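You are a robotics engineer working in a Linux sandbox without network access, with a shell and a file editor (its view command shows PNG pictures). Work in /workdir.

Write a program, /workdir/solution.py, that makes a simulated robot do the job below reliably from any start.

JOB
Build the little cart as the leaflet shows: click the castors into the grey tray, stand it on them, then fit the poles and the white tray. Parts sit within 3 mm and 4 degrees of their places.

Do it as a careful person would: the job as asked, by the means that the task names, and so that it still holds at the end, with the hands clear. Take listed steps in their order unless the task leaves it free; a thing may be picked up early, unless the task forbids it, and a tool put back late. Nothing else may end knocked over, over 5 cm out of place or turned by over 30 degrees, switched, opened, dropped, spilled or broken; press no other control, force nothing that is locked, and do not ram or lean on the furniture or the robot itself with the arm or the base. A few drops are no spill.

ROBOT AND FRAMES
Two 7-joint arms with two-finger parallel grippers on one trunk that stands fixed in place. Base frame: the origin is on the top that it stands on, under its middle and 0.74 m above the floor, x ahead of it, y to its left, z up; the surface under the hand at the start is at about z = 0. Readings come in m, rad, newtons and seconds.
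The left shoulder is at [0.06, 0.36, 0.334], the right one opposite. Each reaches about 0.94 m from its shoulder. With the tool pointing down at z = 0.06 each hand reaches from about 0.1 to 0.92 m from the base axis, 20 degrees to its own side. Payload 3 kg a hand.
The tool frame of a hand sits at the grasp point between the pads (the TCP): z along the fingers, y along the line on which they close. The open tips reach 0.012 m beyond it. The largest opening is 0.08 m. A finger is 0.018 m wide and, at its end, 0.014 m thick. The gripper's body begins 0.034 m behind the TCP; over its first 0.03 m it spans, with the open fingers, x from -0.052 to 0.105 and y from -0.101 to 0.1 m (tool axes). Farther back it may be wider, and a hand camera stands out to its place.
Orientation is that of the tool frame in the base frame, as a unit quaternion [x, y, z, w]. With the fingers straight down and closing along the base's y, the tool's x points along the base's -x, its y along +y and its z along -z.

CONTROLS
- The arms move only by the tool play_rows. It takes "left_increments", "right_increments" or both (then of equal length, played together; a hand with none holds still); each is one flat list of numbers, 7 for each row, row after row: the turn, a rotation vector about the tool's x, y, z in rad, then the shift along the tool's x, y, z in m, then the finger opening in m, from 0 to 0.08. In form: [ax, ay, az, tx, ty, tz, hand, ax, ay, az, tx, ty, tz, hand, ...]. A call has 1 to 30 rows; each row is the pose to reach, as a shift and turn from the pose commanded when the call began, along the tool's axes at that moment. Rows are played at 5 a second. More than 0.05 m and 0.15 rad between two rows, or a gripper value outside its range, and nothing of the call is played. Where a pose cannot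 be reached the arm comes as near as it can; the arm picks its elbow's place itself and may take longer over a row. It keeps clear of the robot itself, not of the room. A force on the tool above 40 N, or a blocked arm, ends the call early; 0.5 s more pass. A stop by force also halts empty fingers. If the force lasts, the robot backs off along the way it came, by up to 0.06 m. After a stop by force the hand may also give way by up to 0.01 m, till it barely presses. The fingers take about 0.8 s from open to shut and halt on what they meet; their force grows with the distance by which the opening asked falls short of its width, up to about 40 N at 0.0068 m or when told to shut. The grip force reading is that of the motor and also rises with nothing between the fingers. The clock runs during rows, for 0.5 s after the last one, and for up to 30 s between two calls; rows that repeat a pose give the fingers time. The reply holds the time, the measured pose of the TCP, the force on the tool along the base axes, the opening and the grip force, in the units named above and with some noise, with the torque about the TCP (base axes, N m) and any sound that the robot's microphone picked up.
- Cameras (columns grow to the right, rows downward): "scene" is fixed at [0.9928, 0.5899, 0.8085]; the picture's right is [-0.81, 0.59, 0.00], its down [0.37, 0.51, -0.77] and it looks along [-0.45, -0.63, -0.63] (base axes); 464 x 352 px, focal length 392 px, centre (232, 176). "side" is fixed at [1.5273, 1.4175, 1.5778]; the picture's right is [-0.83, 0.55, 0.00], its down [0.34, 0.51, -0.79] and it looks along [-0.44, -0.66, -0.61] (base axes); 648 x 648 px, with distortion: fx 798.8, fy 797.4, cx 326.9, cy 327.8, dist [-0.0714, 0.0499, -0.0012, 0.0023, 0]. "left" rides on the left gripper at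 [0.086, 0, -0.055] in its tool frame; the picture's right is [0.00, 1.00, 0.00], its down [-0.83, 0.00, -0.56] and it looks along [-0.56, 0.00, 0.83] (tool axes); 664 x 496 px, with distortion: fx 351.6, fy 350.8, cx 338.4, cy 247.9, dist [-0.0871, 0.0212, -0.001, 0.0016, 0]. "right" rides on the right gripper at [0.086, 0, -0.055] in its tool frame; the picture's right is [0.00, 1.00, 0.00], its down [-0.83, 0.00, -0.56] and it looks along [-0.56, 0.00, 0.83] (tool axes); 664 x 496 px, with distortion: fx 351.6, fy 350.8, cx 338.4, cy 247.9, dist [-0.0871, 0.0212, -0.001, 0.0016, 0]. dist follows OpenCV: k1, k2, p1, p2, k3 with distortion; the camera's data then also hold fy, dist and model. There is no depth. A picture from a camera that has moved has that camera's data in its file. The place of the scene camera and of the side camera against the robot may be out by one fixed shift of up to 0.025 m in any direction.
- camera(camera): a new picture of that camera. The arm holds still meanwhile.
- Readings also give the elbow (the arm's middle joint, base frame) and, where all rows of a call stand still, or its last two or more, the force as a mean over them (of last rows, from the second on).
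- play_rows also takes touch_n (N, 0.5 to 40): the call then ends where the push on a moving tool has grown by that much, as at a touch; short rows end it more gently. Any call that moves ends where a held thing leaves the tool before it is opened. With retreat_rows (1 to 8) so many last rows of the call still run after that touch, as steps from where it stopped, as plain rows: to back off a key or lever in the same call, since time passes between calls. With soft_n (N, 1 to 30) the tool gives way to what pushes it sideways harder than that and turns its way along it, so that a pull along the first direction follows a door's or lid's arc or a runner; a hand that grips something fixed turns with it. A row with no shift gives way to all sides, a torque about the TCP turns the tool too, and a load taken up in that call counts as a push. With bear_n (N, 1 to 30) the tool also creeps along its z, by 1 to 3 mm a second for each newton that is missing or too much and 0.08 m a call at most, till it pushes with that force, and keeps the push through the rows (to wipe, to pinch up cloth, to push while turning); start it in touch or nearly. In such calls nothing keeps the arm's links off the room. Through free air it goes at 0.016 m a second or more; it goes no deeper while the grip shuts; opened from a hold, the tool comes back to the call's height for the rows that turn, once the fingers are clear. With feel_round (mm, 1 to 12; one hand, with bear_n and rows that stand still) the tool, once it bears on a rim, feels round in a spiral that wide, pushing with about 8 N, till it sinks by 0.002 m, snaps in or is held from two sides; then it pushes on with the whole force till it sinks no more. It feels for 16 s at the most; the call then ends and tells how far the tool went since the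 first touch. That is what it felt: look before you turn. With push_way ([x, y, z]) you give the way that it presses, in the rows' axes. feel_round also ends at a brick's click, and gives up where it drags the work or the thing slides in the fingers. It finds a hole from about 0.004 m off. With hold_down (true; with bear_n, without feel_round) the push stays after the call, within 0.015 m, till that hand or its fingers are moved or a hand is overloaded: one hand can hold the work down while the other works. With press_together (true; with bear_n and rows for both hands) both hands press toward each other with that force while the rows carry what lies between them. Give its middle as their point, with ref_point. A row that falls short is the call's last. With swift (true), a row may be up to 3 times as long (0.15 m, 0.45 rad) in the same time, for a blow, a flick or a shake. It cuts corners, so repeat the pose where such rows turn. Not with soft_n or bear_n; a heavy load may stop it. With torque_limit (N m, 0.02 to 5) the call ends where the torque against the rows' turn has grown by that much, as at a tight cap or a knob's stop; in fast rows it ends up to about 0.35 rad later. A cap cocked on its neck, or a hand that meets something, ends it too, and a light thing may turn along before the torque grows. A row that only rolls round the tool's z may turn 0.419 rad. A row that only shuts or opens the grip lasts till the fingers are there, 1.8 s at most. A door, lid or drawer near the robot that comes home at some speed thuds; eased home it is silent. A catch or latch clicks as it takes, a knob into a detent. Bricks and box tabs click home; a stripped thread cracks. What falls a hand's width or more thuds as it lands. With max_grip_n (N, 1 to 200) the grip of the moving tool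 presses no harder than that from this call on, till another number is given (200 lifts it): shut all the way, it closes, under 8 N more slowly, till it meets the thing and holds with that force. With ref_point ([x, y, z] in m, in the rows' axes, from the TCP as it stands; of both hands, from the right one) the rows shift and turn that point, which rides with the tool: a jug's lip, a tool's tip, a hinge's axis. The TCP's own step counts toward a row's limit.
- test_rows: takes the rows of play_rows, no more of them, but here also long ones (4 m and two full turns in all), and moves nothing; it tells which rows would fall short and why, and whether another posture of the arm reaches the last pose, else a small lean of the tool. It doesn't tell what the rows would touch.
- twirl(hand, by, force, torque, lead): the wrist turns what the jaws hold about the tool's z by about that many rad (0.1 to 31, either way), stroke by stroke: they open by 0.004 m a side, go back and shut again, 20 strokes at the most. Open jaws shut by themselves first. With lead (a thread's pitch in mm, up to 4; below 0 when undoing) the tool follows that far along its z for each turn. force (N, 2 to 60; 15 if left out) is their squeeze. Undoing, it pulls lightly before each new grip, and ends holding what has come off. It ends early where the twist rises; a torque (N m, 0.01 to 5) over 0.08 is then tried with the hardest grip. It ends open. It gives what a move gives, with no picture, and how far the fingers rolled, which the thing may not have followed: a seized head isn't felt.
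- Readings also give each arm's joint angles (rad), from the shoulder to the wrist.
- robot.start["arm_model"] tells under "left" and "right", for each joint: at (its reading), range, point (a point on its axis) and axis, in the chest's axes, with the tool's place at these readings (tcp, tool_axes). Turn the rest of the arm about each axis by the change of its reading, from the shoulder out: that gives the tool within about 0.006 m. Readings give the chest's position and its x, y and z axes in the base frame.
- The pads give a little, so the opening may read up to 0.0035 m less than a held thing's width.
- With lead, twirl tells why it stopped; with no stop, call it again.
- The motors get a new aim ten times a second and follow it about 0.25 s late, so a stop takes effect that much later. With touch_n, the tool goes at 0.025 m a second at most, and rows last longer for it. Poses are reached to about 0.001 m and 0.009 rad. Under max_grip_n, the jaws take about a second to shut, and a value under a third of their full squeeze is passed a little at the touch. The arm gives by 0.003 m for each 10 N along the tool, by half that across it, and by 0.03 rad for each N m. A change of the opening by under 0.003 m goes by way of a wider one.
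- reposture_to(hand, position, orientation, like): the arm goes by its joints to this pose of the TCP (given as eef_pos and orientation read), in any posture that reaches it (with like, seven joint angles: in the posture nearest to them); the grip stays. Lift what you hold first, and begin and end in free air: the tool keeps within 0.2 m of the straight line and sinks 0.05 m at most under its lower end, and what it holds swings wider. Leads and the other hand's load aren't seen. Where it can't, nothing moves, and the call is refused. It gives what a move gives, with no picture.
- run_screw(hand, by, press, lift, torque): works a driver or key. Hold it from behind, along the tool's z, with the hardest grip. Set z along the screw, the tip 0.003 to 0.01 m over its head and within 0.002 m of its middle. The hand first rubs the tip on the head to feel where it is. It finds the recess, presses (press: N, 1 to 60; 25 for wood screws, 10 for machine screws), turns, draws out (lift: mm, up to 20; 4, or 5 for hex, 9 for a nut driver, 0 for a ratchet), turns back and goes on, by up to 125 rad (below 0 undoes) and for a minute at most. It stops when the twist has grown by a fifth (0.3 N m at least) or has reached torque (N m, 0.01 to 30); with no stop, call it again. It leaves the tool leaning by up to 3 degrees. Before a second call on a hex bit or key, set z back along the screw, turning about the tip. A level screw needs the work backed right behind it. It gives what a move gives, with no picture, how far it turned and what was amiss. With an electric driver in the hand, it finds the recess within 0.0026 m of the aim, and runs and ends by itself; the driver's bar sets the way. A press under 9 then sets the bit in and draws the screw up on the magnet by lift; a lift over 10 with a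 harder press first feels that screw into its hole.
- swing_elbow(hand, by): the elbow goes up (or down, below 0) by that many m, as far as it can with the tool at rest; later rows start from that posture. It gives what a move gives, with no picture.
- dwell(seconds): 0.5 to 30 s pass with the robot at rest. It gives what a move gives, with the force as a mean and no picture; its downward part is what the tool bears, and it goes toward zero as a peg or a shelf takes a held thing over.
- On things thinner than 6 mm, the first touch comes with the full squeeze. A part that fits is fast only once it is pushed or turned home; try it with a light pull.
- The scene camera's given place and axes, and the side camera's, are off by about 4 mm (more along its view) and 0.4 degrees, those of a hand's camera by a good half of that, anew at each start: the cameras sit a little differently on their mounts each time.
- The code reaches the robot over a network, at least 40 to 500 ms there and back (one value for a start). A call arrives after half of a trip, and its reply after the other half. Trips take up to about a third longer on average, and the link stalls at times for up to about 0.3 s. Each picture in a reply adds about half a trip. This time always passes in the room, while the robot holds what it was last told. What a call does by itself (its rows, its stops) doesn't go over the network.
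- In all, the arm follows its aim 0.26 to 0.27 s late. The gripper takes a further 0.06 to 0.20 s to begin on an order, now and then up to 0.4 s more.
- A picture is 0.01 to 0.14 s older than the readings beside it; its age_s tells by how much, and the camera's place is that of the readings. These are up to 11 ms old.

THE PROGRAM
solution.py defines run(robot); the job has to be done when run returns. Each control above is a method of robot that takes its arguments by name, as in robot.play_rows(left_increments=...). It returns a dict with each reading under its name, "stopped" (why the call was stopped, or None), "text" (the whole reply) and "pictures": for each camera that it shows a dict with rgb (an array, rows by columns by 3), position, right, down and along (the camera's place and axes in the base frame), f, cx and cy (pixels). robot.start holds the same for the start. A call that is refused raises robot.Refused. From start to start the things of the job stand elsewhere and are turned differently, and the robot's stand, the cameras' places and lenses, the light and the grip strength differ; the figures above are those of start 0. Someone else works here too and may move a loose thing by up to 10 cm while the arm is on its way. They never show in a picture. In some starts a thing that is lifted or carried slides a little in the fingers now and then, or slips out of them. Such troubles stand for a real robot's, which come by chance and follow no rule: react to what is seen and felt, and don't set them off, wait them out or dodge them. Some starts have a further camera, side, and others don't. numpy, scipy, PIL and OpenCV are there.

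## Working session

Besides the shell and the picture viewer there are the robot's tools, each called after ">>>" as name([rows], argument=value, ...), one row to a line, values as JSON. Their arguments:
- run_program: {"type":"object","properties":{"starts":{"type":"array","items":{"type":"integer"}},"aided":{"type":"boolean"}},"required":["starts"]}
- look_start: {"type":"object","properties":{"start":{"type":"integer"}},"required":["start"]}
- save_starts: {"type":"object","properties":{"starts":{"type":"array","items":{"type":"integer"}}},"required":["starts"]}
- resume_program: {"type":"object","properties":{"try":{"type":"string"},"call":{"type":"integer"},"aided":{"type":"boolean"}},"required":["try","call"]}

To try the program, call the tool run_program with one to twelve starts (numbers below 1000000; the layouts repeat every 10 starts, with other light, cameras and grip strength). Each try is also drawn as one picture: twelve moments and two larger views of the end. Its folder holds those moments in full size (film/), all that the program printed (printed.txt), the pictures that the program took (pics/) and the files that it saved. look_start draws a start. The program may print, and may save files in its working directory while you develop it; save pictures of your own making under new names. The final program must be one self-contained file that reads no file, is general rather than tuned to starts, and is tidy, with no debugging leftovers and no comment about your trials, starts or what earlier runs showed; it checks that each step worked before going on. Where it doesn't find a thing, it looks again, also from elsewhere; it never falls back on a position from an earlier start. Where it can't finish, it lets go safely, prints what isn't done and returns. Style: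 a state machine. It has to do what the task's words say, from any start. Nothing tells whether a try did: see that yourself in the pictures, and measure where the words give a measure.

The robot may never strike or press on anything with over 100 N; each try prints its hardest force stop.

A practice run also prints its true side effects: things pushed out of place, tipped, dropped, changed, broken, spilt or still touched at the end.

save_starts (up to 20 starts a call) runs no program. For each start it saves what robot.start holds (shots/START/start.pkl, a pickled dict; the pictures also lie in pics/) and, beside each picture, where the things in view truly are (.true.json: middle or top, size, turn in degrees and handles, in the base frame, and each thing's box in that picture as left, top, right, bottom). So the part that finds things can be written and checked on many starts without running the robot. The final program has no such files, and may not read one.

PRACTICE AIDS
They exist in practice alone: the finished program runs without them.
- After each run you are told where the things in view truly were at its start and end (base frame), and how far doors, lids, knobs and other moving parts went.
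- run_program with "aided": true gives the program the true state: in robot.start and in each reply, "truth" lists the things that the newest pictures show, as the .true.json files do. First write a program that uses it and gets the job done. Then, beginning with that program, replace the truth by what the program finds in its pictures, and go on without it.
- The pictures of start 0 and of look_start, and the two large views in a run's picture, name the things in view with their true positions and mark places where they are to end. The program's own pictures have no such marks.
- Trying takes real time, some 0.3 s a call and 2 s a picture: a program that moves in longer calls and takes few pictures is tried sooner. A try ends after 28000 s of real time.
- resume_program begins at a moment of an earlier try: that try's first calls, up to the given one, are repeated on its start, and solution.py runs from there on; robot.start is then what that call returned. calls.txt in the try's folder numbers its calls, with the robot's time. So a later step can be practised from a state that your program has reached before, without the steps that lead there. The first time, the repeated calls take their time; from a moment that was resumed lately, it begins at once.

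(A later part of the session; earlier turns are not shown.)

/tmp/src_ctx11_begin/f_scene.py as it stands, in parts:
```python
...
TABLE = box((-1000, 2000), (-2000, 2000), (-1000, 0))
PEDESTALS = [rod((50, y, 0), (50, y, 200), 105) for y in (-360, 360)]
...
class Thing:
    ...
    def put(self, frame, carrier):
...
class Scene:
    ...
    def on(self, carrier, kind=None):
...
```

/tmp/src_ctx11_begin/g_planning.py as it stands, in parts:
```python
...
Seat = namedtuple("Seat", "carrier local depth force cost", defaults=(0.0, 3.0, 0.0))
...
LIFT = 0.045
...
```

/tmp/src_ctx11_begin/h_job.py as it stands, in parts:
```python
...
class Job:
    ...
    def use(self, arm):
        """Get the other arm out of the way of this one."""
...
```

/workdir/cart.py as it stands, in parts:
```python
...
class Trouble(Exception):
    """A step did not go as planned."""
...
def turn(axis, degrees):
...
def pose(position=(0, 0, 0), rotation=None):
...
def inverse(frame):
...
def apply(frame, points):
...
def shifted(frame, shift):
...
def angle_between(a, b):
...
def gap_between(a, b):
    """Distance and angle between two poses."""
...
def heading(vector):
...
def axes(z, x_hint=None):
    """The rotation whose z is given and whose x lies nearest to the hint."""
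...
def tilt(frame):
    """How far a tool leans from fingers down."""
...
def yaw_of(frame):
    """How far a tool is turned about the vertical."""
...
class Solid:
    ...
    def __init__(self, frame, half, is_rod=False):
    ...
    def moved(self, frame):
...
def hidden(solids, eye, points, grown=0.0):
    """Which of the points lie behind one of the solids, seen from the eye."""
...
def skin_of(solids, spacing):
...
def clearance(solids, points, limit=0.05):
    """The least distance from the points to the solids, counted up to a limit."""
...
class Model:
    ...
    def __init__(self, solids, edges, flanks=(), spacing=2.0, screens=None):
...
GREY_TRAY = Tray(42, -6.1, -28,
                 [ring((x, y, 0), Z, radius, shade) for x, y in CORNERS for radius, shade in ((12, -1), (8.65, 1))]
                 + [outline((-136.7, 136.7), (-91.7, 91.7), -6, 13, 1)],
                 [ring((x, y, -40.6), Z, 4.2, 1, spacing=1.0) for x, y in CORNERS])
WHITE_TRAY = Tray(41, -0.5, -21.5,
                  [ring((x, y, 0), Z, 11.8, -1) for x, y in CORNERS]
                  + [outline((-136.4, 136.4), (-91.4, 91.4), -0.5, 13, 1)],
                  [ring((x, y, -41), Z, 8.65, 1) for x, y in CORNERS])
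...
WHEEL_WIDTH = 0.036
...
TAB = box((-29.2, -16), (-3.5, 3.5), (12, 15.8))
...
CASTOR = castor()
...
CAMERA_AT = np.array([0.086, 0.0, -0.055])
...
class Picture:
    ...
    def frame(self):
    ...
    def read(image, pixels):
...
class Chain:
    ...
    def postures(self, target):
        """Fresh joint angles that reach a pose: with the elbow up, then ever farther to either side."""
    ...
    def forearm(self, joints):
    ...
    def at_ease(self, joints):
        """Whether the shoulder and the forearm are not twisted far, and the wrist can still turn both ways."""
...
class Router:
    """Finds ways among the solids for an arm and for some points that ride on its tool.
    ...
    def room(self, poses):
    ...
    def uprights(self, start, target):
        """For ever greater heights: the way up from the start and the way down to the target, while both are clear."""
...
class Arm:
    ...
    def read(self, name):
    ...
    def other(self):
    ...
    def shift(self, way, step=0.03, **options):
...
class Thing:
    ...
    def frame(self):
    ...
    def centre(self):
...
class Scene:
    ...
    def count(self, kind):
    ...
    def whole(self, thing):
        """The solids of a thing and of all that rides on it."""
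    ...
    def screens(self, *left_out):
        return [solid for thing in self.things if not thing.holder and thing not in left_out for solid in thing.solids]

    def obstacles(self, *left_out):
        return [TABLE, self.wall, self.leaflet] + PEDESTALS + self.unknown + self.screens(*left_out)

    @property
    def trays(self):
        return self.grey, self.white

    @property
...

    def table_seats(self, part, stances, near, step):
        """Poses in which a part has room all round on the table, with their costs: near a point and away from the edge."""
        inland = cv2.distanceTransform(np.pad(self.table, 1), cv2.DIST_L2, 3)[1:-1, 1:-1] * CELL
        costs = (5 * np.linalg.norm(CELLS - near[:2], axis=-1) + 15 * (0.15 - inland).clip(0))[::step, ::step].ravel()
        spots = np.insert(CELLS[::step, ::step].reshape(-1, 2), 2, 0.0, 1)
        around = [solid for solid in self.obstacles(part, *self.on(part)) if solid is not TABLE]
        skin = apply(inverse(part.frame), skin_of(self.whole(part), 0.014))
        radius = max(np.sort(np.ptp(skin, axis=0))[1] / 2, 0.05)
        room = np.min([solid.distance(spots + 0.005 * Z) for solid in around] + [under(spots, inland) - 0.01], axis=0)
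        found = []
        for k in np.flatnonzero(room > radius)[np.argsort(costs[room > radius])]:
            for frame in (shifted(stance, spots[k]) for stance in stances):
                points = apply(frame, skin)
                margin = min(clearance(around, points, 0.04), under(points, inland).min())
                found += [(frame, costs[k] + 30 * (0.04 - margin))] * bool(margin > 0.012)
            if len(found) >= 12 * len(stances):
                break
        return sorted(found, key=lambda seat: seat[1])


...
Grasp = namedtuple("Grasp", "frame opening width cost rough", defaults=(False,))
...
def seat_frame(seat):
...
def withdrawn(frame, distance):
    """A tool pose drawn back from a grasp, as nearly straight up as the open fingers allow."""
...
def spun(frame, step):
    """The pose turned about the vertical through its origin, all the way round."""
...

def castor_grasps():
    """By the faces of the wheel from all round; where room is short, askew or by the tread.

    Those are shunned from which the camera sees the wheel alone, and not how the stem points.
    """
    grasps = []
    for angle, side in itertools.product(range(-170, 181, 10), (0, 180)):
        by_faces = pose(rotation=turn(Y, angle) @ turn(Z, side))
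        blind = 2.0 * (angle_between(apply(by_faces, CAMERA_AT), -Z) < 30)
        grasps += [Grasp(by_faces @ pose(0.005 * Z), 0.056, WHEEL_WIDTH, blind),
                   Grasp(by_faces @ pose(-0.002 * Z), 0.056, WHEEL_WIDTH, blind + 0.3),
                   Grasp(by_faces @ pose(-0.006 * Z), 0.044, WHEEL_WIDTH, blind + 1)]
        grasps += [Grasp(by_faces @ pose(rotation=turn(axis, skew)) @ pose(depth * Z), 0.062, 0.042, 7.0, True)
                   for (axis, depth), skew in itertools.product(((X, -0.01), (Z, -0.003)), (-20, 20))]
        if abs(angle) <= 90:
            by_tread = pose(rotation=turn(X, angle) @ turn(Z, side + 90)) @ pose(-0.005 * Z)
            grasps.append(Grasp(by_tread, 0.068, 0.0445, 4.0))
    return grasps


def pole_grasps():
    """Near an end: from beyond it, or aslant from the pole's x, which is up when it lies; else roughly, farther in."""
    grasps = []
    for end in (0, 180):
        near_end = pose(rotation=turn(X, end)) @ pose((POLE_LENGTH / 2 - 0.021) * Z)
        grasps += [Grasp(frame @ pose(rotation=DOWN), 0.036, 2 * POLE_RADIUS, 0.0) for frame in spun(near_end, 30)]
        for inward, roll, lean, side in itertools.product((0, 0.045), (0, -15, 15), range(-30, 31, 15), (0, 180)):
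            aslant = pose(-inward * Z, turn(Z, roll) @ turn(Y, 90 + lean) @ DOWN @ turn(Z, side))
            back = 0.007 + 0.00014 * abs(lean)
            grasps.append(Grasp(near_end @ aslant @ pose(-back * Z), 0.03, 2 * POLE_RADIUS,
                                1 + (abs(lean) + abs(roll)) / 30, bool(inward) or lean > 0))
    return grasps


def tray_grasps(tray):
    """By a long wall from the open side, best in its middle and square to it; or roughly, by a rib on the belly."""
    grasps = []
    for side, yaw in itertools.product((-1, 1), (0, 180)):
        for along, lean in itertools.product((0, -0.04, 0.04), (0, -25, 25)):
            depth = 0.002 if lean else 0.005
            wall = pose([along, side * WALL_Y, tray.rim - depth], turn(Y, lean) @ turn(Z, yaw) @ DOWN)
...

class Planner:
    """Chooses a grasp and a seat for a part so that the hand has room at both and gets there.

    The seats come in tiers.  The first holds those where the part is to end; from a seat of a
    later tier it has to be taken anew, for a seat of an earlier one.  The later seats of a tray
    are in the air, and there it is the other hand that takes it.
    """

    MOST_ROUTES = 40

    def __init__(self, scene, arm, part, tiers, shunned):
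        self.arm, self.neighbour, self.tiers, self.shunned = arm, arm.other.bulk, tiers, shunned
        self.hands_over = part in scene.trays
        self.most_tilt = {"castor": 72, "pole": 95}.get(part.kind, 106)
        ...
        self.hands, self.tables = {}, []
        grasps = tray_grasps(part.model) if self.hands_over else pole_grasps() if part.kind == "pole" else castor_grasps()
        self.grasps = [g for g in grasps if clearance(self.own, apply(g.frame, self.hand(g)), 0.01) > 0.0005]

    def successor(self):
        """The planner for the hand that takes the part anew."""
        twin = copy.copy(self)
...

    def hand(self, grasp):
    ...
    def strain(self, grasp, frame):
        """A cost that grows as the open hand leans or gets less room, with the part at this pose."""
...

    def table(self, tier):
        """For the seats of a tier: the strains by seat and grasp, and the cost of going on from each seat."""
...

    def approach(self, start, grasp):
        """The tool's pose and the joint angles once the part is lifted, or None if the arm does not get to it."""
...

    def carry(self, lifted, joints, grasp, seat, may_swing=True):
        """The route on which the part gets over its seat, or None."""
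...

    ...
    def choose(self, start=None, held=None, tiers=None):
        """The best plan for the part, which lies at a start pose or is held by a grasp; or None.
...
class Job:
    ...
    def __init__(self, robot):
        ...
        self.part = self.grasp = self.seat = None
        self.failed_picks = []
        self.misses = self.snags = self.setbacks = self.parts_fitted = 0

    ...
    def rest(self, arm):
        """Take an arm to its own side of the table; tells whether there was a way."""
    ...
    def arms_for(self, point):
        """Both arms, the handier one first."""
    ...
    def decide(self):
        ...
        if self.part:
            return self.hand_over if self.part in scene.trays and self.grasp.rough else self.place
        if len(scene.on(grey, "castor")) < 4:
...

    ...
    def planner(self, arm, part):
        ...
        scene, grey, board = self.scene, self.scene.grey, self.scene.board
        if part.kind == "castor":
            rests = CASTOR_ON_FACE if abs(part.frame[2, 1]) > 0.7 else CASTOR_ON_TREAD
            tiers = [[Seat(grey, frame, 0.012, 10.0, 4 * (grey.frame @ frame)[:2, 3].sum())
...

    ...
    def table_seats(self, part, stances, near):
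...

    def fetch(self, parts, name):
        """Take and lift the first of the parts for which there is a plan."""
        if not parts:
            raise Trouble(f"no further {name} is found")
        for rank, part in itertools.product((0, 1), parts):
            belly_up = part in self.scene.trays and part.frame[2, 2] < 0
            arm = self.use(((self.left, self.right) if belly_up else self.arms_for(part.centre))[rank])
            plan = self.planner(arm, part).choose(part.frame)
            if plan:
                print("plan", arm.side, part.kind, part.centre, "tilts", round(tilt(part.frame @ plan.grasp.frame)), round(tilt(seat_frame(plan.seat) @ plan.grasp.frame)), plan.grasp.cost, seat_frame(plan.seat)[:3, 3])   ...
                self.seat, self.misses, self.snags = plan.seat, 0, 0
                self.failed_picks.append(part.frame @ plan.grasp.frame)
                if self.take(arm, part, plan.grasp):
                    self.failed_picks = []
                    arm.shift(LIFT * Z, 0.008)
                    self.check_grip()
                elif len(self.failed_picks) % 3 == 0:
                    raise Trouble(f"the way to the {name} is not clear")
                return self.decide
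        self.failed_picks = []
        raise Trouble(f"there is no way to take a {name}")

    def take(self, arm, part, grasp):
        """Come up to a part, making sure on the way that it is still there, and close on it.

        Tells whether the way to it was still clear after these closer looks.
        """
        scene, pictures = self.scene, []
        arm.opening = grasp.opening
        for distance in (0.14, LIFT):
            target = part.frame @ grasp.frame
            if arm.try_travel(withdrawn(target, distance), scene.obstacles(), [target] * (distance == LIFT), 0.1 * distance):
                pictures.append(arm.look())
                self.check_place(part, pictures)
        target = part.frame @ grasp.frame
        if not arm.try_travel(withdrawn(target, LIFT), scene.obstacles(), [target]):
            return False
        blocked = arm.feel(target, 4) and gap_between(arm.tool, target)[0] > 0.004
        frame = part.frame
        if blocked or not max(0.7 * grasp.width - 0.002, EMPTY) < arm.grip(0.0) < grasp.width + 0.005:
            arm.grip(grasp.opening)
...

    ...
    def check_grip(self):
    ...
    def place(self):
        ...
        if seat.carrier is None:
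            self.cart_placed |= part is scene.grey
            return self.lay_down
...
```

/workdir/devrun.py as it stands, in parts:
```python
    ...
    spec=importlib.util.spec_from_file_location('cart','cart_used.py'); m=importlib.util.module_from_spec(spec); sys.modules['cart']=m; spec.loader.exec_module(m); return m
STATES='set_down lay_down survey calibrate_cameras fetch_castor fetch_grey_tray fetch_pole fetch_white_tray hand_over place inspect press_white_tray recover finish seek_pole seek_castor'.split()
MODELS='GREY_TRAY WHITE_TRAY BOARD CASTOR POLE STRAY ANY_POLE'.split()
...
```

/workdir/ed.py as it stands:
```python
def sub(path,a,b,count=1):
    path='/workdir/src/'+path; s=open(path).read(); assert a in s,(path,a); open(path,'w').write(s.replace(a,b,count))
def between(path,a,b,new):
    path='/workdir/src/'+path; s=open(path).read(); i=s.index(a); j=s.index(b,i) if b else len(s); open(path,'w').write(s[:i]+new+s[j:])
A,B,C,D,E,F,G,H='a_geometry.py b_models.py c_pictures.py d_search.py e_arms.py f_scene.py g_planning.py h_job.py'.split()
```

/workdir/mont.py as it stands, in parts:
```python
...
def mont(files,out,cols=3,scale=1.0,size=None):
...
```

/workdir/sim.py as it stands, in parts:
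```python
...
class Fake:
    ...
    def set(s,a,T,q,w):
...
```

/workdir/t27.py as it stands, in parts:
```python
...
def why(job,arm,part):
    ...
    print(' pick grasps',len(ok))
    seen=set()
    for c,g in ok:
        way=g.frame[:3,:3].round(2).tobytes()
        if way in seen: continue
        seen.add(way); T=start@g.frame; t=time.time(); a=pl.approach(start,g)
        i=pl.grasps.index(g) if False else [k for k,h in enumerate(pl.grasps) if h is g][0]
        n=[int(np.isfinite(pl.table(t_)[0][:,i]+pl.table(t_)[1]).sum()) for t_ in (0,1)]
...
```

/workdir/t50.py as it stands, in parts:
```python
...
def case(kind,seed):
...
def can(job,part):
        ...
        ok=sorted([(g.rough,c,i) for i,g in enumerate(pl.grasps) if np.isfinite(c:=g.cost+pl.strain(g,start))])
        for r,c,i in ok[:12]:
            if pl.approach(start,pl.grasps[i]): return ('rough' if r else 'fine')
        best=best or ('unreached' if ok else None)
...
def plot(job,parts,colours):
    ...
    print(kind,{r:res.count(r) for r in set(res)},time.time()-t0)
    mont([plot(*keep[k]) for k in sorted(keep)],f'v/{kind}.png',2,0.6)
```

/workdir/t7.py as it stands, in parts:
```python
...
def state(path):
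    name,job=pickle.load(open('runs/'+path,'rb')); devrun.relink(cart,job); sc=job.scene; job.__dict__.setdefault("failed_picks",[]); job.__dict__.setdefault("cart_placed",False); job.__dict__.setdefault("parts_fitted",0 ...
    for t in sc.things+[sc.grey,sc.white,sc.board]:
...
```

View /workdir/v/a.png

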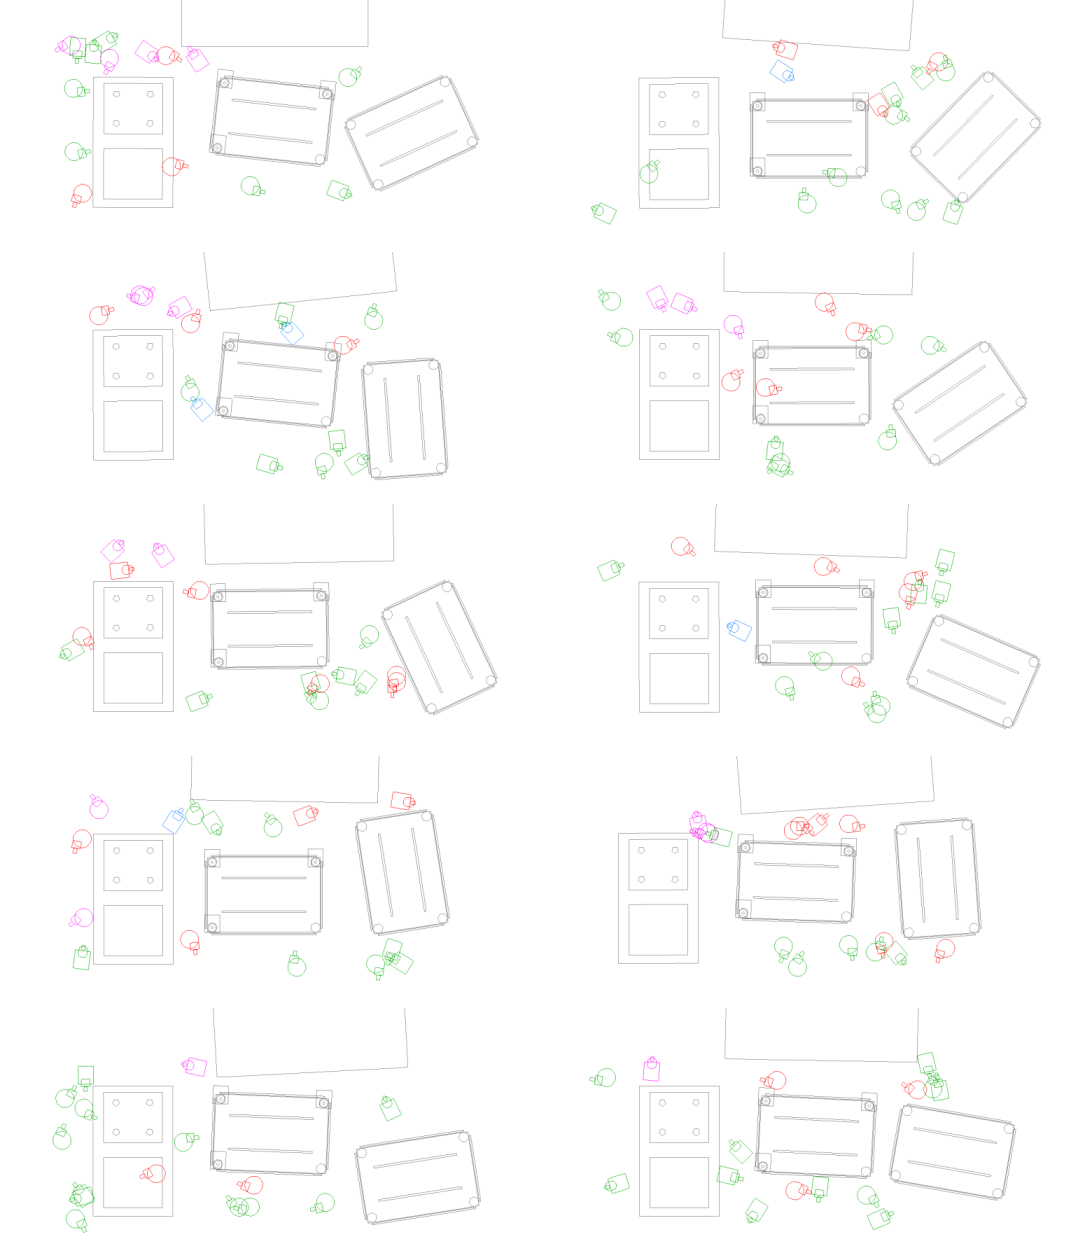

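```bash
cd /workdir; cat > /tmp/e.py <<'E'
from ed import *
between(G,'def castor_grasps():','def pole_grasps():','''def castor_grasps():
    """By the faces of the wheel from all round, or by the tread beside the stem.

    Those are shunned from which the camera sees the wheel alone, and not how the stem points.
    """
    grasps = []
    for angle, side in itertools.product(range(-170, 181, 10), (0, 180)):
        by_faces = pose(rotation=turn(Y, angle) @ turn(Z, side))
        blind = 2.0 * (angle_between(apply(by_faces, CAMERA_AT), -Z) < 30)
        grasps += [Grasp(by_faces @ pose(0.005 * Z), 0.056, WHEEL_WIDTH, blind),
                   Grasp(by_faces @ pose(-0.002 * Z), 0.056, WHEEL_WIDTH, blind + 0.3),
                   Grasp(by_faces @ pose(-0.006 * Z), 0.044, WHEEL_WIDTH, blind + 1)]
        if abs(angle) <= 90:
            by_tread = pose(rotation=turn(X, angle) @ turn(Z, side + 90)) @ pose(-0.005 * Z)
            grasps.append(Grasp(by_tread, 0.068, 0.0445, 4.0))
    return grasps


def castor_pinches():
    """Rough grasps with the fingertips: askew by the faces, or across the wheel in any direction."""
    skin = skin_of(CASTOR.solids + [TAB], 0.003)

    def pinch(frame, cost):
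        points = apply(inverse(frame), skin)
        met = points[(np.abs(points[:, 0]) < 0.009) & (points[:, 2] < 0.012), 1]
        width = np.ptp(met)
        return Grasp(frame @ pose((met.min() + width / 2) * Y), round(width + 0.014, 3), min(width, 0.047), cost, True)

    grasps = []
    for angle, side in itertools.product(range(0, 360, 15), (0, 180)):
        for (axis, back), skew in itertools.product(((X, 0.01), (Z, 0.005)), (-20, 20)):
            grasps.append(pinch(pose(rotation=turn(Y, angle) @ turn(Z, side) @ turn(axis, skew)) @ pose(-back * Z), 6))
        for roll, skew in itertools.product(range(-90, 91, 15), (0, -18, 18)):
            across = pose(rotation=turn(Y, angle) @ turn(X, roll) @ turn(Z, side + 90) @ turn(X, skew))
            back = 0.007 + 0.009 * np.sin(np.radians(roll)) ** 2
            grasps.append(pinch(across @ pose(-back * Z), 5 + abs(skew) / 6))
    return [grasp for grasp in grasps if grasp.opening < 0.068]


''')
sub(G,'''class Planner:''','''GRASPS = {"castor": castor_grasps() + castor_pinches(), "pole": pole_grasps(),
          "grey tray": tray_grasps(GREY_TRAY), "white tray": tray_grasps(WHITE_TRAY)}


class Planner:''')
between(G,'        grasps = tray_grasps(part.model)','    def successor','''        grasps = GRASPS[part.kind]
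        if not self.hands_over:
            rough = [(g.cost + self.strain(g, part.frame), g) for g in grasps if g.rough and not part.holder]
            rough = [g for cost, g in sorted(rough, key=lambda pair: pair[0]) if np.isfinite(cost)]
            grasps = [g for g in grasps if not g.rough] + rough[:self.MOST_ROUGH_GRASPS]
        self.grasps = [g for g in grasps if clearance(self.own, apply(g.frame, self.hand(g)), 0.01) > 0.0005]

''')
sub(G,'''    MOST_ROUTES = 40
''','''    MOST_ROUTES = 40
    MOST_ROUGH_GRASPS = 120
''')
E
PYTHONPATH=. python /tmp/e.py; python - <<'E'
s=open('/workdir/t50.py').read()
s=s.replace("""        for r,c,i in ok[:12]:
            if pl""","""        seen=set()
        for r,c,i in ok:
            way=pl.grasps[i].frame[:3,:3].round(2).tobytes()
            if way in seen: continue
            seen.add(way)
            if pl""")
open('/workdir/t50.py','w').write(s)
E
time python -c "
from off import *
g=GRASPS['castor']; print(len(g), sorted(set(x.opening for x in g)))"; timeout 560 python t50.py castor 150 > /tmp/c.txt 2>&1; cat /tmp/c.txt
```

```text
1612 [0.044, 0.056, np.float64(0.057), np.float64(0.058), np.float64(0.059), np.float64(0.06), np.float64(0.061), np.float64(0.062), np.float64(0.063), np.float64(0.064), np.float64(0.065), np.float64(0.066), np.float64(0.067), 0.068]
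12 unreached [ 0.3645 -0.0235  0.0225]
52 unreached [ 0.2765 -0.3777  0.02  ]
56 none [0.2769 0.2341 0.0225]
72 unreached [ 0.2727 -0.3879  0.02  ]
87 unreached [ 0.3473 -0.1325  0.02  ]
89 unreached [ 0.3427 -0.1693  0.02  ]
92 unreached [ 0.3011 -0.2892  0.0225]
120 unreached [ 0.2934 -0.3716  0.0225]
123 unreached [ 0.2921 -0.3971  0.0225]
144 unreached [ 0.2945 -0.3313  0.0225]
147 unreached [ 0.3366 -0.3562  0.0225]
castor {'none': 1, 'unreached': 10, 'rough': 52, 'fine': 87} 293.30629563331604
real	0m1.829s
user	0m1.795s
sys	0m0.168s
```

```bash
cd /workdir; cat > t51.py <<'E'
from t50 import *
def diag(job,part,n=14):
    arm=job.right; pl=Planner(job.scene,arm,part,[],[]); start=part.frame
    ok=sorted([(g.rough,c,i) for i,g in enumerate(pl.grasps) if np.isfinite(c:=g.cost+pl.strain(g,start))])
    print(part.centre,'z',start[:3,2],'y',start[:3,1],len(ok),'arm at',arm.aim[:3,3])
    for r,c,i in ok[::max(1,len(ok)//n)]:
        g=pl.grasps[i]; T=start@g.frame; solids=pl.around+pl.neighbour+[s.moved(start) for s in pl.own]
        R=Router(arm.chain,pl.hand(g),solids); W=withdrawn(T,LIFT)
        P=list(arm.chain.postures(T))
        print('  ',r,round(c,1),'tilt',round(tilt(T)),'z',T[:3,2].round(2),'yaw',round(yaw_of(T)),'room',round(R.room([W]),3),'uprights',len(list(R.uprights(arm.aim,W))),'postures',[(int(arm.chain.at_ease(q)),round(clearance(solids,arm.chain.forearm(q),0.1),3)) for q in P])
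if __name__=='__main__':
    for seed in sys.argv[2:]: diag(*case(sys.argv[1],int(seed)))
E
python t51.py castor 12 52 87 92 144 147
```

```text
[ 0.3645 -0.0235  0.0225] z [-0.5302 -0.4679 -0.7071] y [-0.6617  0.7498  0.    ] 1 arm at [ 0.4498 -0.5106  0.3795]
   True 8.1 tilt 20 z [ 0.23 -0.26 -0.94] yaw 41 room 0.011 uprights 0 postures [(1, np.float64(-0.01)), (1, np.float64(-0.005)), (1, np.float64(0.015)), (1, np.float64(-0.002)), (0, np.float64(0.007))]
[ 0.2765 -0.3777  0.02  ] z [-0.3302 -0.9439  0.    ] y [0. 0. 1.] 114 arm at [ 0.4498 -0.5106  0.3795]
   False 4.0 tilt 0 z [-0. -0. -1.] yaw -109 room 0.017 uprights 10 postures [(0, np.float64(0.064))]
   True 5.0 tilt 0 z [ 0. -0. -1.] yaw -34 room 0.022 uprights 10 postures []
   True 5.0 tilt 0 z [-0. -0. -1.] yaw 131 room 0.02 uprights 10 postures []
   True 5.1 tilt 0 z [ 0. -0. -1.] yaw 71 room 0.011 uprights 10 postures []
   True 5.1 tilt 15 z [ 0.2   0.17 -0.97] yaw 41 room 0.014 uprights 10 postures []
   True 5.4 tilt 0 z [-0.  0. -1.] yaw 86 room 0.008 uprights 10 postures []
   True 5.5 tilt 0 z [ 0. -0. -1.] yaw 116 room 0.007 uprights 10 postures []
   True 5.9 tilt 30 z [-0.04 -0.5  -0.87] yaw 86 room 0.008 uprights 10 postures [(0, np.float64(0.071))]
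   True 6.3 tilt 30 z [-0.22  0.45 -0.87] yaw -64 room 0.006 uprights 10 postures [(1, np.float64(0.079)), (1, np.float64(0.09)), (1, np.float64(0.071)), (0, np.float64(0.062)), (0, np.float64(0.09))]
   True 8.3 tilt 18 z [-0.17 -0.26 -0.95] yaw -34 room 0.029 uprights 10 postures []
   True 8.3 tilt 18 z [ 0.2  -0.23 -0.95] yaw 41 room 0.014 uprights 10 postures []
   True 8.4 tilt 18 z [ 0.17  0.26 -0.95] yaw 146 room 0.03 uprights 10 postures []
   True 8.6 tilt 23 z [ 0.3  -0.26 -0.92] yaw -172 room 0.006 uprights 10 postures []
   True 8.7 tilt 23 z [ 0.12 -0.38 -0.92] yaw 58 room 0.012 uprights 10 postures []
   True 8.9 tilt 23 z [-0.03  0.39 -0.92] yaw 143 room 0.028 uprights 10 postures []
[ 0.3473 -0.1325  0.02  ] z [-0.0133  0.9999  0.    ] y [ 0. -0.  1.] 5 arm at [ 0.4505 -0.5099  0.38  ]
   True 5.3 tilt 0 z [-0.  0. -1.] yaw 166 room -0.033 uprights 0 postures [(1, np.float64(-0.004)), (1, np.float64(0.008)), (1, np.float64(-0.02)), (1, np.float64(0.033)), (1, np.float64(-0.024))]
   True 5.3 tilt 0 z [ 0.  0. -1.] yaw 166 room -0.033 uprights 0 postures [(1, np.float64(-0.004)), (1, np.float64(0.008)), (1, np.float64(-0.02)), (1, np.float64(0.033)), (1, np.float64(-0.024))]
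   True 5.9 tilt 15 z [ 0.25 -0.06 -0.97] yaw 166 room -0.012 uprights 0 postures [(1, np.float64(-0.003)), (1, np.float64(-0.006)), (1, np.float64(-0.012)), (0, np.float64(-0.024)), (1, np.float64(-0.025))]
   True 8.6 tilt 18 z [ 0.08  0.3  -0.95] yaw 166 room -0.008 uprights 0 postures [(0, np.float64(-0.018)), (1, np.float64(0.018)), (0, np.float64(0.01)), (1, np.float64(0.034))]
   True 8.6 tilt 18 z [ 0.08  0.3  -0.95] yaw 166 room -0.008 uprights 0 postures [(0, np.float64(-0.018)), (1, np.float64(0.018)), (0, np.float64(0.01)), (1, np.float64(0.034))]
[ 0.3011 -0.2892  0.0225] z [ 0.3546 -0.6117 -0.7071] y [-0.8651 -0.5015  0.    ] 15 arm at [ 0.4498 -0.5106  0.3795]
   False 0.4 tilt 5 z [-0.04  0.08 -1.  ] yaw 120 room 0.017 uprights 10 postures [(1, np.float64(0.041)), (1, np.float64(0.041)), (1, np.float64(0.049)), (0, np.float64(0.049)), (0, np.float64(0.065))]
   False 0.4 tilt 5 z [ 0.04 -0.08 -1.  ] yaw 120 room 0.017 uprights 10 postures [(1, np.float64(0.061)), (1, np.float64(0.083)), (1, np.float64(0.051)), (0, np.float64(0.029)), (1, np.float64(0.051))]
   False 1.0 tilt 5 z [-0.04  0.08 -1.  ] yaw 120 room 0.018 uprights 10 postures [(1, np.float64(0.042)), (1, np.float64(0.042)), (1, np.float64(0.048)), (0, np.float64(0.049)), (0, np.float64(0.064))]
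   False 1.1 tilt 5 z [-0.04  0.08 -1.  ] yaw 120 room 0.012 uprights 10 postures [(1, np.float64(0.039)), (1, np.float64(0.039)), (1, np.float64(0.052)), (0, np.float64(0.048)), (0, np.float64(0.068))]
   False 1.1 tilt 5 z [ 0.04 -0.08 -1.  ] yaw 120 room 0.012 uprights 10 postures [(1, np.float64(0.049)), (1, np.float64(0.077)), (1, np.float64(0.045)), (0, np.float64(0.035)), (1, np.float64(0.045))]
   False 1.1 tilt 5 z [ 0.04 -0.08 -1.  ] yaw 120 room 0.019 uprights 10 postures [(1, np.float64(0.079)), (1, np.float64(0.054)), (0, np.float64(0.027)), (1, np.float64(0.054))]
   False 1.4 tilt 15 z [-0.13  0.22 -0.97] yaw 120 room 0.016 uprights 10 postures [(1, np.float64(0.078)), (1, np.float64(0.078)), (1, np.float64(0.074)), (0, np.float64(0.073)), (0, np.float64(0.072))]
   False 1.4 tilt 15 z [-0.13  0.22 -0.97] yaw 120 room 0.017 uprights 10 postures [(1, np.float64(0.079)), (1, np.float64(0.08)), (1, np.float64(0.075)), (0, np.float64(0.073)), (0, np.float64(0.074))]
   False 1.9 tilt 15 z [-0.13  0.22 -0.97] yaw 120 room 0.012 uprights 10 postures [(1, np.float64(0.075)), (1, np.float64(0.075)), (1, np.float64(0.072)), (0, np.float64(0.068)), (0, np.float64(0.069))]
   True 6.0 tilt 0 z [-0.  0. -1.] yaw 100 room 0.021 uprights 10 postures [(0, np.float64(0.036)), (0, np.float64(0.07))]
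   True 6.3 tilt 15 z [-0.13  0.22 -0.97] yaw -80 room 0.019 uprights 10 postures [(1, np.float64(0.079)), (1, np.float64(0.079)), (1, np.float64(0.075)), (0, np.float64(0.073))]
   True 6.6 tilt 15 z [-0.13  0.22 -0.97] yaw 100 room 0.01 uprights 10 postures [(1, np.float64(0.079)), (1, np.float64(0.08)), (1, np.float64(0.075)), (0, np.float64(0.073)), (0, np.float64(0.074))]
   True 6.9 tilt 20 z [ 0.3   0.17 -0.94] yaw 120 room 0.005 uprights 10 postures []
   True 7.3 tilt 25 z [ 0.17  0.38 -0.91] yaw 117 room 0.014 uprights 10 postures []
   True 7.8 tilt 36 z [ 0.06  0.58 -0.81] yaw -65 room 0.005 uprights 10 postures [(1, np.float64(0.067)), (1, np.float64(0.065)), (1, np.float64(0.069)), (1, np.float64(0.065)), (0, np.float64(0.03))]
[ 0.2945 -0.3313  0.0225] z [-0.5919 -0.3868 -0.7071] y [-0.547   0.8371  0.    ] 37 arm at [ 0.4497 -0.5105  0.3795]
   False 0.7 tilt 15 z [ 0.22  0.14 -0.97] yaw 33 room 0.009 uprights 10 postures [(0, np.float64(0.067)), (0, np.float64(0.063)), (0, np.float64(0.065)), (0, np.float64(0.072))]
   False 1.3 tilt 25 z [ 0.35  0.23 -0.91] yaw 33 room 0.014 uprights 10 postures [(0, np.float64(0.091)), (0, np.float64(0.086))]
   False 1.4 tilt 15 z [ 0.22  0.14 -0.97] yaw 33 room 0.008 uprights 10 postures [(0, np.float64(0.059)), (0, np.float64(0.056)), (0, np.float64(0.057))]
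   False 1.7 tilt 25 z [ 0.35  0.23 -0.91] yaw 33 room 0.011 uprights 10 postures [(0, np.float64(0.082)), (0, np.float64(0.077)), (0, np.float64(0.075))]
   False 2.5 tilt 5 z [ 0.07  0.05 -1.  ] yaw 33 room 0.006 uprights 10 postures [(0, np.float64(0.06))]
   False 2.8 tilt 25 z [ 0.35  0.23 -0.91] yaw -147 room 0.013 uprights 10 postures []
   False 3.4 tilt 15 z [ 0.22  0.14 -0.97] yaw -147 room 0.01 uprights 10 postures []
   False 3.7 tilt 5 z [ 0.07  0.05 -1.  ] yaw -147 room 0.005 uprights 10 postures []
   False 3.9 tilt 5 z [ 0.07  0.05 -1.  ] yaw -147 room 0.005 uprights 10 postures []
   True 5.7 tilt 15 z [-0.22 -0.14 -0.97] yaw 123 room 0.011 uprights 10 postures [(1, np.float64(0.071)), (0, np.float64(0.055)), (0, np.float64(0.092))]
   True 6.3 tilt 15 z [ 0.22  0.14 -0.97] yaw -127 room 0.012 uprights 10 postures [(0, np.float64(0.077)), (0, np.float64(0.066))]
   True 7.4 tilt 15 z [ 0.22  0.14 -0.97] yaw 13 room 0.011 uprights 10 postures [(0, np.float64(0.07)), (0, np.float64(0.066)), (0, np.float64(0.068)), (0, np.float64(0.065))]
   True 7.5 tilt 30 z [ 0.42  0.27 -0.87] yaw -167 room 0.018 uprights 10 postures []
   True 7.5 tilt 30 z [ 0.42  0.27 -0.87] yaw 13 room 0.009 uprights 10 postures [(0, np.float64(0.093))]
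   True 7.9 tilt 36 z [ 0.21  0.54 -0.81] yaw -141 room 0.015 uprights 10 postures [(1, np.float64(0.077)), (1, np.float64(0.065)), (0, np.float64(0.077))]
   True 8.1 tilt 15 z [-0.19  0.17 -0.97] yaw -53 room 0.022 uprights 10 postures [(1, np.float64(0.075)), (0, np.float64(0.065)), (0, np.float64(0.082))]
   True 8.4 tilt 12 z [-0.17 -0.11 -0.98] yaw 123 room 0.018 uprights 10 postures [(0, np.float64(0.054)), (0, np.float64(0.084))]
   True 9.2 tilt 18 z [-0.26 -0.17 -0.95] yaw 123 room 0.005 uprights 10 postures [(1, np.float64(0.063)), (0, np.float64(0.059)), (0, np.float64(0.084))]
   True 10.0 tilt 23 z [-0.12 -0.38 -0.92] yaw 121 room -0.004 uprights 0 postures [(1, np.float64(0.059)), (1, np.float64(0.069)), (1, np.float64(0.042)), (0, np.float64(0.01)), (0, np.float64(0.08))]
[ 0.3366 -0.3562  0.0225] z [-0.6952 -0.1292 -0.7071] y [-0.1828  0.9832  0.    ] 31 arm at [ 0.4505 -0.5099  0.38  ]
   False 1.1 tilt 15 z [ 0.25  0.05 -0.97] yaw 11 room 0.016 uprights 9 postures []
   False 1.3 tilt 5 z [ 0.09  0.02 -1.  ] yaw 11 room 0.011 uprights 9 postures [(0, np.float64(0.012)), (0, np.float64(0.089))]
   False 1.6 tilt 15 z [ 0.25  0.05 -0.97] yaw 11 room 0.017 uprights 9 postures []
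   False 2.3 tilt 35 z [ 0.56  0.1  -0.82] yaw 11 room 0.01 uprights 9 postures []
   False 3.1 tilt 15 z [ 0.25  0.05 -0.97] yaw -169 room 0.016 uprights 9 postures []
   False 3.3 tilt 5 z [ 0.09  0.02 -1.  ] yaw -169 room 0.016 uprights 9 postures [(0, np.float64(0.088))]
   False 3.6 tilt 15 z [ 0.25  0.05 -0.97] yaw -169 room 0.017 uprights 9 postures []
   False 4.3 tilt 35 z [ 0.56  0.1  -0.82] yaw -169 room 0.01 uprights 9 postures []
   True 7.1 tilt 21 z [-0.2  -0.3  -0.93] yaw -77 room -0.019 uprights 2 postures [(0, np.float64(0.059)), (0, np.float64(0.059)), (1, np.float64(0.054)), (0, np.float64(0.019)), (1, np.float64(0.037))]
   True 7.5 tilt 30 z [ 0.49  0.09 -0.87] yaw -9 room 0.018 uprights 9 postures [(0, np.float64(0.051))]
   True 8.0 tilt 15 z [ 0.25  0.05 -0.97] yaw 31 room 0.004 uprights 9 postures []
   True 8.1 tilt 30 z [ 0.49  0.09 -0.87] yaw 31 room 0.005 uprights 9 postures [(0, np.float64(0.052))]
   True 8.4 tilt 15 z [-0.01 -0.25 -0.97] yaw -84 room 0.008 uprights 0 postures [(0, np.float64(0.029))]
   True 8.6 tilt 3 z [-0.05 -0.01 -1.  ] yaw 101 room 0.02 uprights 9 postures [(1, np.float64(0.075)), (0, np.float64(0.032)), (0, np.float64(0.084))]
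   True 8.7 tilt 48 z [ 0.59  0.46 -0.66] yaw -161 room 0.013 uprights 9 postures [(1, np.float64(0.089)), (1, np.float64(0.09)), (0, np.float64(0.09))]
   True 9.4 tilt 18 z [-0.14 -0.28 -0.95] yaw -73 room -0.016 uprights 2 postures [(0, np.float64(0.055)), (0, np.float64(0.055)), (1, np.float64(0.044)), (0, np.float64(0.025)), (1, np.float64(0.041))]
```

```bash
cd /workdir; cat > /tmp/e.py <<'E'
from ed import *
between(G,'    def __init__(self, scene, arm, part, tiers, shunned):','    def successor','''    def __init__(self, scene, arm, part, tiers=(), shunned=(), left_out=()):
        self.arm, self.neighbour, self.tiers, self.shunned = arm, arm.other.bulk, tiers, shunned
        self.hands_over = part in scene.trays and len(tiers) > 1
        self.most_tilt = {"castor": 72, "pole": 95}.get(part.kind, 106)
        self.own = [solid.moved(inverse(part.frame)) for solid in scene.whole(part)]
        self.around = scene.obstacles(part, *left_out)
        self.roofs = [] if part in scene.trays else scene.screens(scene.board, part, *left_out)
        self.hands, self.tables = {}, []
        grasps = GRASPS[part.kind]
        if part not in scene.trays:
            rough = self.roomy([] if part.holder else [grasp for grasp in grasps if grasp.rough], part.frame)
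            grasps = [grasp for grasp in grasps if not grasp.rough] + rough[:self.MOST_ROUGH_GRASPS]
        self.grasps = [g for g in grasps if clearance(self.own, apply(g.frame, self.hand(g)), 0.01) > 0.0005]

''')
sub(G,'''    def table(self, tier):''','''    def roomy(self, grasps, start):
        """Those of the grasps for which there is room at a start pose, the cheapest first."""
        costs = np.array([grasp.cost + self.strain(grasp, start) for grasp in grasps])
        return [grasps[k] for k in np.argsort(costs)[:np.isfinite(costs).sum()]]

    def table(self, tier):''')
between(G,'    def approach(self','    def carry(','''    def way_out(self, start, grasp):
        """The shifts that lift the part, after drawing it out from under what is over it; or None."""
        def covered(slide):
            return hidden(self.roofs, start[:3, 3] + slide + 10 * Z, skin + slide, -0.001).any()

        skin = apply(start, skin_of(self.own, 0.014))
        if not covered(0 * X):
            return [LIFT * Z]
        points = np.vstack([skin, apply(start @ grasp.frame, self.hand(grasp))])
        least = min(clearance(self.around, points + 0.003 * Z), 0.003) - 0.001
        for far, yaw in itertools.product(np.arange(0.03, 0.19, 0.03), heading(start[:3, 2]) + np.arange(0, 360, 45)):
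            slide = far * turn(Z, yaw) @ X
            swept = points + 0.003 * Z + np.outer(np.linspace(0, 1, int(far / 0.01)), slide)[:, None]
            if not covered(slide * (1 - 0.012 / far)) and clearance(self.around, swept) > least:
                return [0.003 * Z, slide, LIFT * Z]
        return None

    def approach(self, start, grasp):
        """The tool's pose and the joint angles once the part is lifted, or None if the arm does not get to it."""
        arm = self.arm
        if start is None:
            return arm.aim, arm.joints
        there = start @ grasp.frame
        if any((np.array(gap_between(there, other)) < (0.03, 15)).all() for other in self.shunned):
            return None
        shifts = self.way_out(start, grasp)
        if shifts is None:
            return None
        then = [there] + [shifted(there, way) for way in np.cumsum(shifts, axis=0)]
        solids = self.around + self.neighbour + [solid.moved(start) for solid in self.own]
        route = Router(arm.chain, self.hand(grasp), solids).route(arm.aim, arm.joints, withdrawn(there, LIFT), then)
        return route and (then[-1], route.joints)

''')
s=open('/workdir/src/'+G).read().rstrip('\n')+'''


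def clearings(scene, arm, part):
    """For the trays that keep a hand from a part: the seats on the table where they would not, the best tray first."""
    def bears(tray):
        return hidden(tray.solids[:1], part.centre - Z, part.centre[None])[0]

    def touches(tray, frame, points):
        return clearance(scene.whole(tray), apply(tray.frame @ inverse(frame), points), 0.02) < 0.02

    trays = [tray for tray in scene.trays if not bears(tray)]
    planner, upward = Planner(scene, arm, part, left_out=trays), np.outer(np.arange(0, 0.2, 0.04), Z)[:, None]
    grasps = {grasp.frame[:3, :3].round(2).tobytes(): grasp for grasp in planner.roomy(planner.grasps, part.frame)[::-1]}
    grasps = itertools.islice((grasp for grasp in reversed(grasps.values()) if planner.approach(part.frame, grasp)), 24)
    hands = [(apply(part.frame @ grasp.frame, planner.hand(grasp)[::3]) + upward, grasp.cost / 4) for grasp in grasps]
    column, found = skin_of(part.solids, 0.014) + upward[1:], []
    for tray in trays:
        others = [other for other in trays if other is not tray]
        wanted = sorted([(points, cost + 4 * any(touches(other, other.frame, points) for other in others))
                         for points, cost in hands if touches(tray, tray.frame, points) or touches(tray, tray.frame, column)],
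                        key=lambda hand: hand[1])
        stances = spun(pose(tray.centre * Z, axes(Z * np.sign(tray.frame[2, 2]), tray.frame[:3, 0])), 30)
        seats = []
        for frame, cost in scene.table_seats(tray, stances[:4] + stances[-3:], tray.centre, 5, 200) if wanted else ():
            cost += next((extra for points, extra in wanted if not touches(tray, frame, points)), np.inf)
            if np.isfinite(cost):
                cost += 3 * touches(tray, frame, column) + gap_between(frame, tray.frame)[1] / 90
                seats.append(Seat(None, frame, 0.0, cost=cost))
        found += [(tray, sorted(seats, key=lambda seat: seat.cost)[:30])] * bool(seats)
    return sorted(found, key=lambda clearing: clearing[1][0].cost)


'''
open('/workdir/src/'+G,'w').write(s)
sub(F,'''        return [solid for thing in self.things if not thing.holder and thing not in left_out for solid in thing.solids]

    def obstacles(self, *left_out):
        return [TABLE, self.wall, self.leaflet] + PEDESTALS + self.unknown + self.screens(*left_out)
''','''        return [solid for thing in self.things if not thing.holder and thing not in left_out for solid in thing.solids]

    def with_riders(self, *things):
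        return [*things] + [rider for thing in things for rider in self.on(thing)]

    def obstacles(self, *left_out):
        """All that a hand may meet, but for some things and what rides on them."""
        return [TABLE, self.wall, self.leaflet] + PEDESTALS + self.unknown + self.screens(*self.with_riders(*left_out))
''')
sub(G,'scene.screens(scene.board, part, *left_out)','scene.screens(part, *scene.with_riders(scene.board, *left_out))')
sub(F,'def table_seats(self, part, stances, near, step):','def table_seats(self, part, stances, near, step, count=12):')
sub(F,'12 * len(stances)','count * len(stances)')
sub(F,'self.obstacles(part, *self.on(part))','self.obstacles(part)')
between(H,'    def fetch(self, parts, name):','    def take(','''    def fetch(self, parts, name):
        """Take one of the parts.  If the hands have no room at them, even after a second look, make some."""
        if not parts:
            raise Trouble(f"no further {name} is found")
        self.parking = []
        if self.pick_up(parts):
            self.hemmed_in = []
            return self.decide
        first_time, self.hemmed_in, self.failed_picks = not self.hemmed_in, parts, []
        if first_time or parts[0] in self.scene.trays:
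            raise Trouble(f"there is no way to take a {name}")
        return self.make_room

    def make_room(self):
        """Take a tray that is in the way, to put it down a little aside."""
        parts, self.hemmed_in = self.hemmed_in, []
        for rank, part in itertools.product((0, 1), parts):
            for tray, seats in clearings(self.scene, self.use(self.arms_for(part.centre)[rank]), part):
                self.parking = seats
                if self.pick_up([tray]):
                    return self.decide
        raise Trouble(f"there is no way to make room at a {parts[0].kind}")

    def pick_up(self, parts):
        """Go for the first of the parts for which there is a plan, and lift it.  Tells whether there was a plan."""
        for rank, part in itertools.product((0, 1), parts):
            belly_up = part in self.scene.trays and part.frame[2, 2] < 0
            arm = self.use(((self.left, self.right) if belly_up else self.arms_for(part.centre))[rank])
            planner = self.planner(arm, part)
            plan = planner.choose(part.frame)
            if plan:
                print("plan", arm.side, part.kind, part.centre, "tilts", round(tilt(part.frame @ plan.grasp.frame)), round(tilt(seat_frame(plan.seat) @ plan.grasp.frame)), plan.grasp[1:], seat_frame(plan.seat)[:3, 3])  # dev
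                self.seat, self.misses, self.snags = plan.seat, 0, 0
                self.failed_picks.append(part.frame @ plan.grasp.frame)
                shifts = planner.way_out(part.frame, plan.grasp)
                if self.take(arm, part, plan.grasp):
                    self.failed_picks = []
                    for way in shifts:
                        arm.shift(way, 0.008)
                    self.check_grip()
                elif len(self.failed_picks) % 3 == 0:
                    raise Trouble(f"the way to the {part.kind} is not clear")
                return True
        return False

''')
sub(H,'''        if part.kind == "castor":
            rests''','''        if self.parking:
            tiers = [self.parking]
        elif part.kind == "castor":
            rests''')
sub(H,'''        self.failed_picks = []
        self.misses''','''        self.failed_picks, self.hemmed_in, self.parking = [], [], []
        self.misses''')
sub(H,'''            return self.hand_over if self.part in scene.trays and self.grasp.rough else self.place''','''            return self.hand_over if self.part in scene.trays and self.grasp.rough and not self.parking else self.place''')
sub(H,'self.cart_placed |= part is scene.grey','self.cart_placed |= part is scene.grey and not self.parking')
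E
PYTHONPATH=. python /tmp/e.py; sed -i 's/job.__dict__.setdefault("failed_picks",\[\]);/[job.__dict__.setdefault(k,[]) for k in ("failed_picks","hemmed_in","parking")];/' t7.py; sed -i "s/seek_pole seek_castor/seek_pole make_room/" devrun.py
cat > t52.py <<'E'
"""make room in the cases where a part cannot be taken"""
from t50 import *
def solve(job,part,log):
    sc=job.scene
    for n in range(4):
        r=can(job,part)
        if r in('fine','rough'): return n
        t=time.time(); done=False
        for arm in job.arms_for(part.centre):
            for tray,seats in clearings(sc,arm,part):
                job.parking=seats
                for a in job.arms_for(tray.centre):
                    job.rest(a.other); plan=job.planner(a,tray).choose(tray.frame)
                    if plan: break
                job.parking=[]
                if plan:
                    f=seat_frame(plan.seat); log.append(f"{tray.kind[:5]} by {np.round((f[:3,3]-tray.centre)[:2]*100)} {gap_between(f,tray.frame)[1]:.0f} {a.side[0]} {time.time()-t:.0f}s"); tray.put(f,None); done=True; break
                else: log.append(f'no plan for {tray.kind}')
            if done: break
        if not done: return 'stuck'
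    return 'loop'
if __name__=='__main__':
    kind=sys.argv[1]; seeds=range(int(sys.argv[2]),int(sys.argv[3])) if len(sys.argv)==4 else map(int,sys.argv[2].split(',')); res=[]; ims=[]
    for seed in seeds:
        job,part=case(kind,seed); log=[]; a=plot(job,[part],[(0,0,255)]); r=solve(job,part,log); res.append(r)
        if r!=0:
            print(seed,r,part.centre,log,flush=True)
            b=plot(job,[part],[(0,0,255)]); b[...,0]=255; im=np.minimum(a,b)[:,150:1250].copy(); cv2.putText(im,f'{seed} {r}',(10,50),0,1.5,(0,0,0),2); ims.append(im)
    print(kind,{r:res.count(r) for r in set(res)}); mont(ims[:30],f'v/{kind}.png',5,0.3)
E
(timeout 570 python t52.py castor 12,56,87,89 > /tmp/c.txt 2>&1 &) ; timeout 570 python t52.py pole 0 40 > /tmp/p.txt 2>&1; cat /tmp/c.txt /tmp/p.txt
```

```text
12 1 [ 0.3645 -0.0235  0.0225] ['grey  by [ 4. -1.] 0 r 8s']
56 1 [0.2769 0.2341 0.0225] ['white by [7. 1.] 60 l 9s']
87 1 [ 0.3473 -0.1325  0.02  ] ['grey  by [ 3. -1.] 0 r 10s']
89 1 [ 0.3427 -0.1693  0.02  ] ['grey  by [ 6. -3.] 0 r 9s']
castor {1: 4}
2 1 [0.3924 0.0958 0.008 ] ['grey  by [8. 0.] 0 r 7s']
5 1 [ 0.4721 -0.0183  0.008 ] ['grey  by [-16.  38.] 0 r 21s']
9 1 [0.5909 0.2398 0.008 ] ['white by [-15.  13.] 0 l 3s']
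10 1 [ 0.3858 -0.0771  0.008 ] ['grey  by [10.  0.] 0 r 5s']
11 stuck [ 0.4747 -0.0808  0.008 ] []
12 1 [ 0.3645 -0.0235  0.008 ] ['grey  by [10.  2.] 0 r 3s']
16 stuck [ 0.4587 -0.0701  0.008 ] []
17 1 [ 0.4455 -0.0726  0.008 ] ['grey  by [ 10. -12.] 0 r 10s']
19 stuck [ 0.4512 -0.0438  0.008 ] []
22 stuck [ 0.4977 -0.0758  0.008 ] []
24 stuck [ 0.4361 -0.103   0.008 ] []
29 stuck [ 0.4776 -0.149   0.008 ] []
30 stuck [ 0.5846 -0.0728  0.008 ] ['white by [-1.  1.] 0 l 6s']
31 1 [ 0.5541 -0.0069  0.008 ] ['grey  by [ -4. -10.] 90 r 3s']
32 stuck [ 0.4924 -0.081   0.008 ] []
33 loop [0.4905 0.0108 0.008 ] ['white by [-1.  5.] 0 l 6s', 'white by [-6.  0.] 0 l 6s', 'white by [0. 2.] 30 l 7s', 'white by [-6.  0.] 0 l 6s']
36 stuck [ 0.4588 -0.115   0.008 ] []
37 1 [0.6179 0.0005 0.008 ] ['grey  by [  0. -10.] 0 r 4s']
38 stuck [ 0.5094 -0.132   0.008 ] []
pole {0: 21, 1: 8, 'stuck': 10, 'loop': 1}
```

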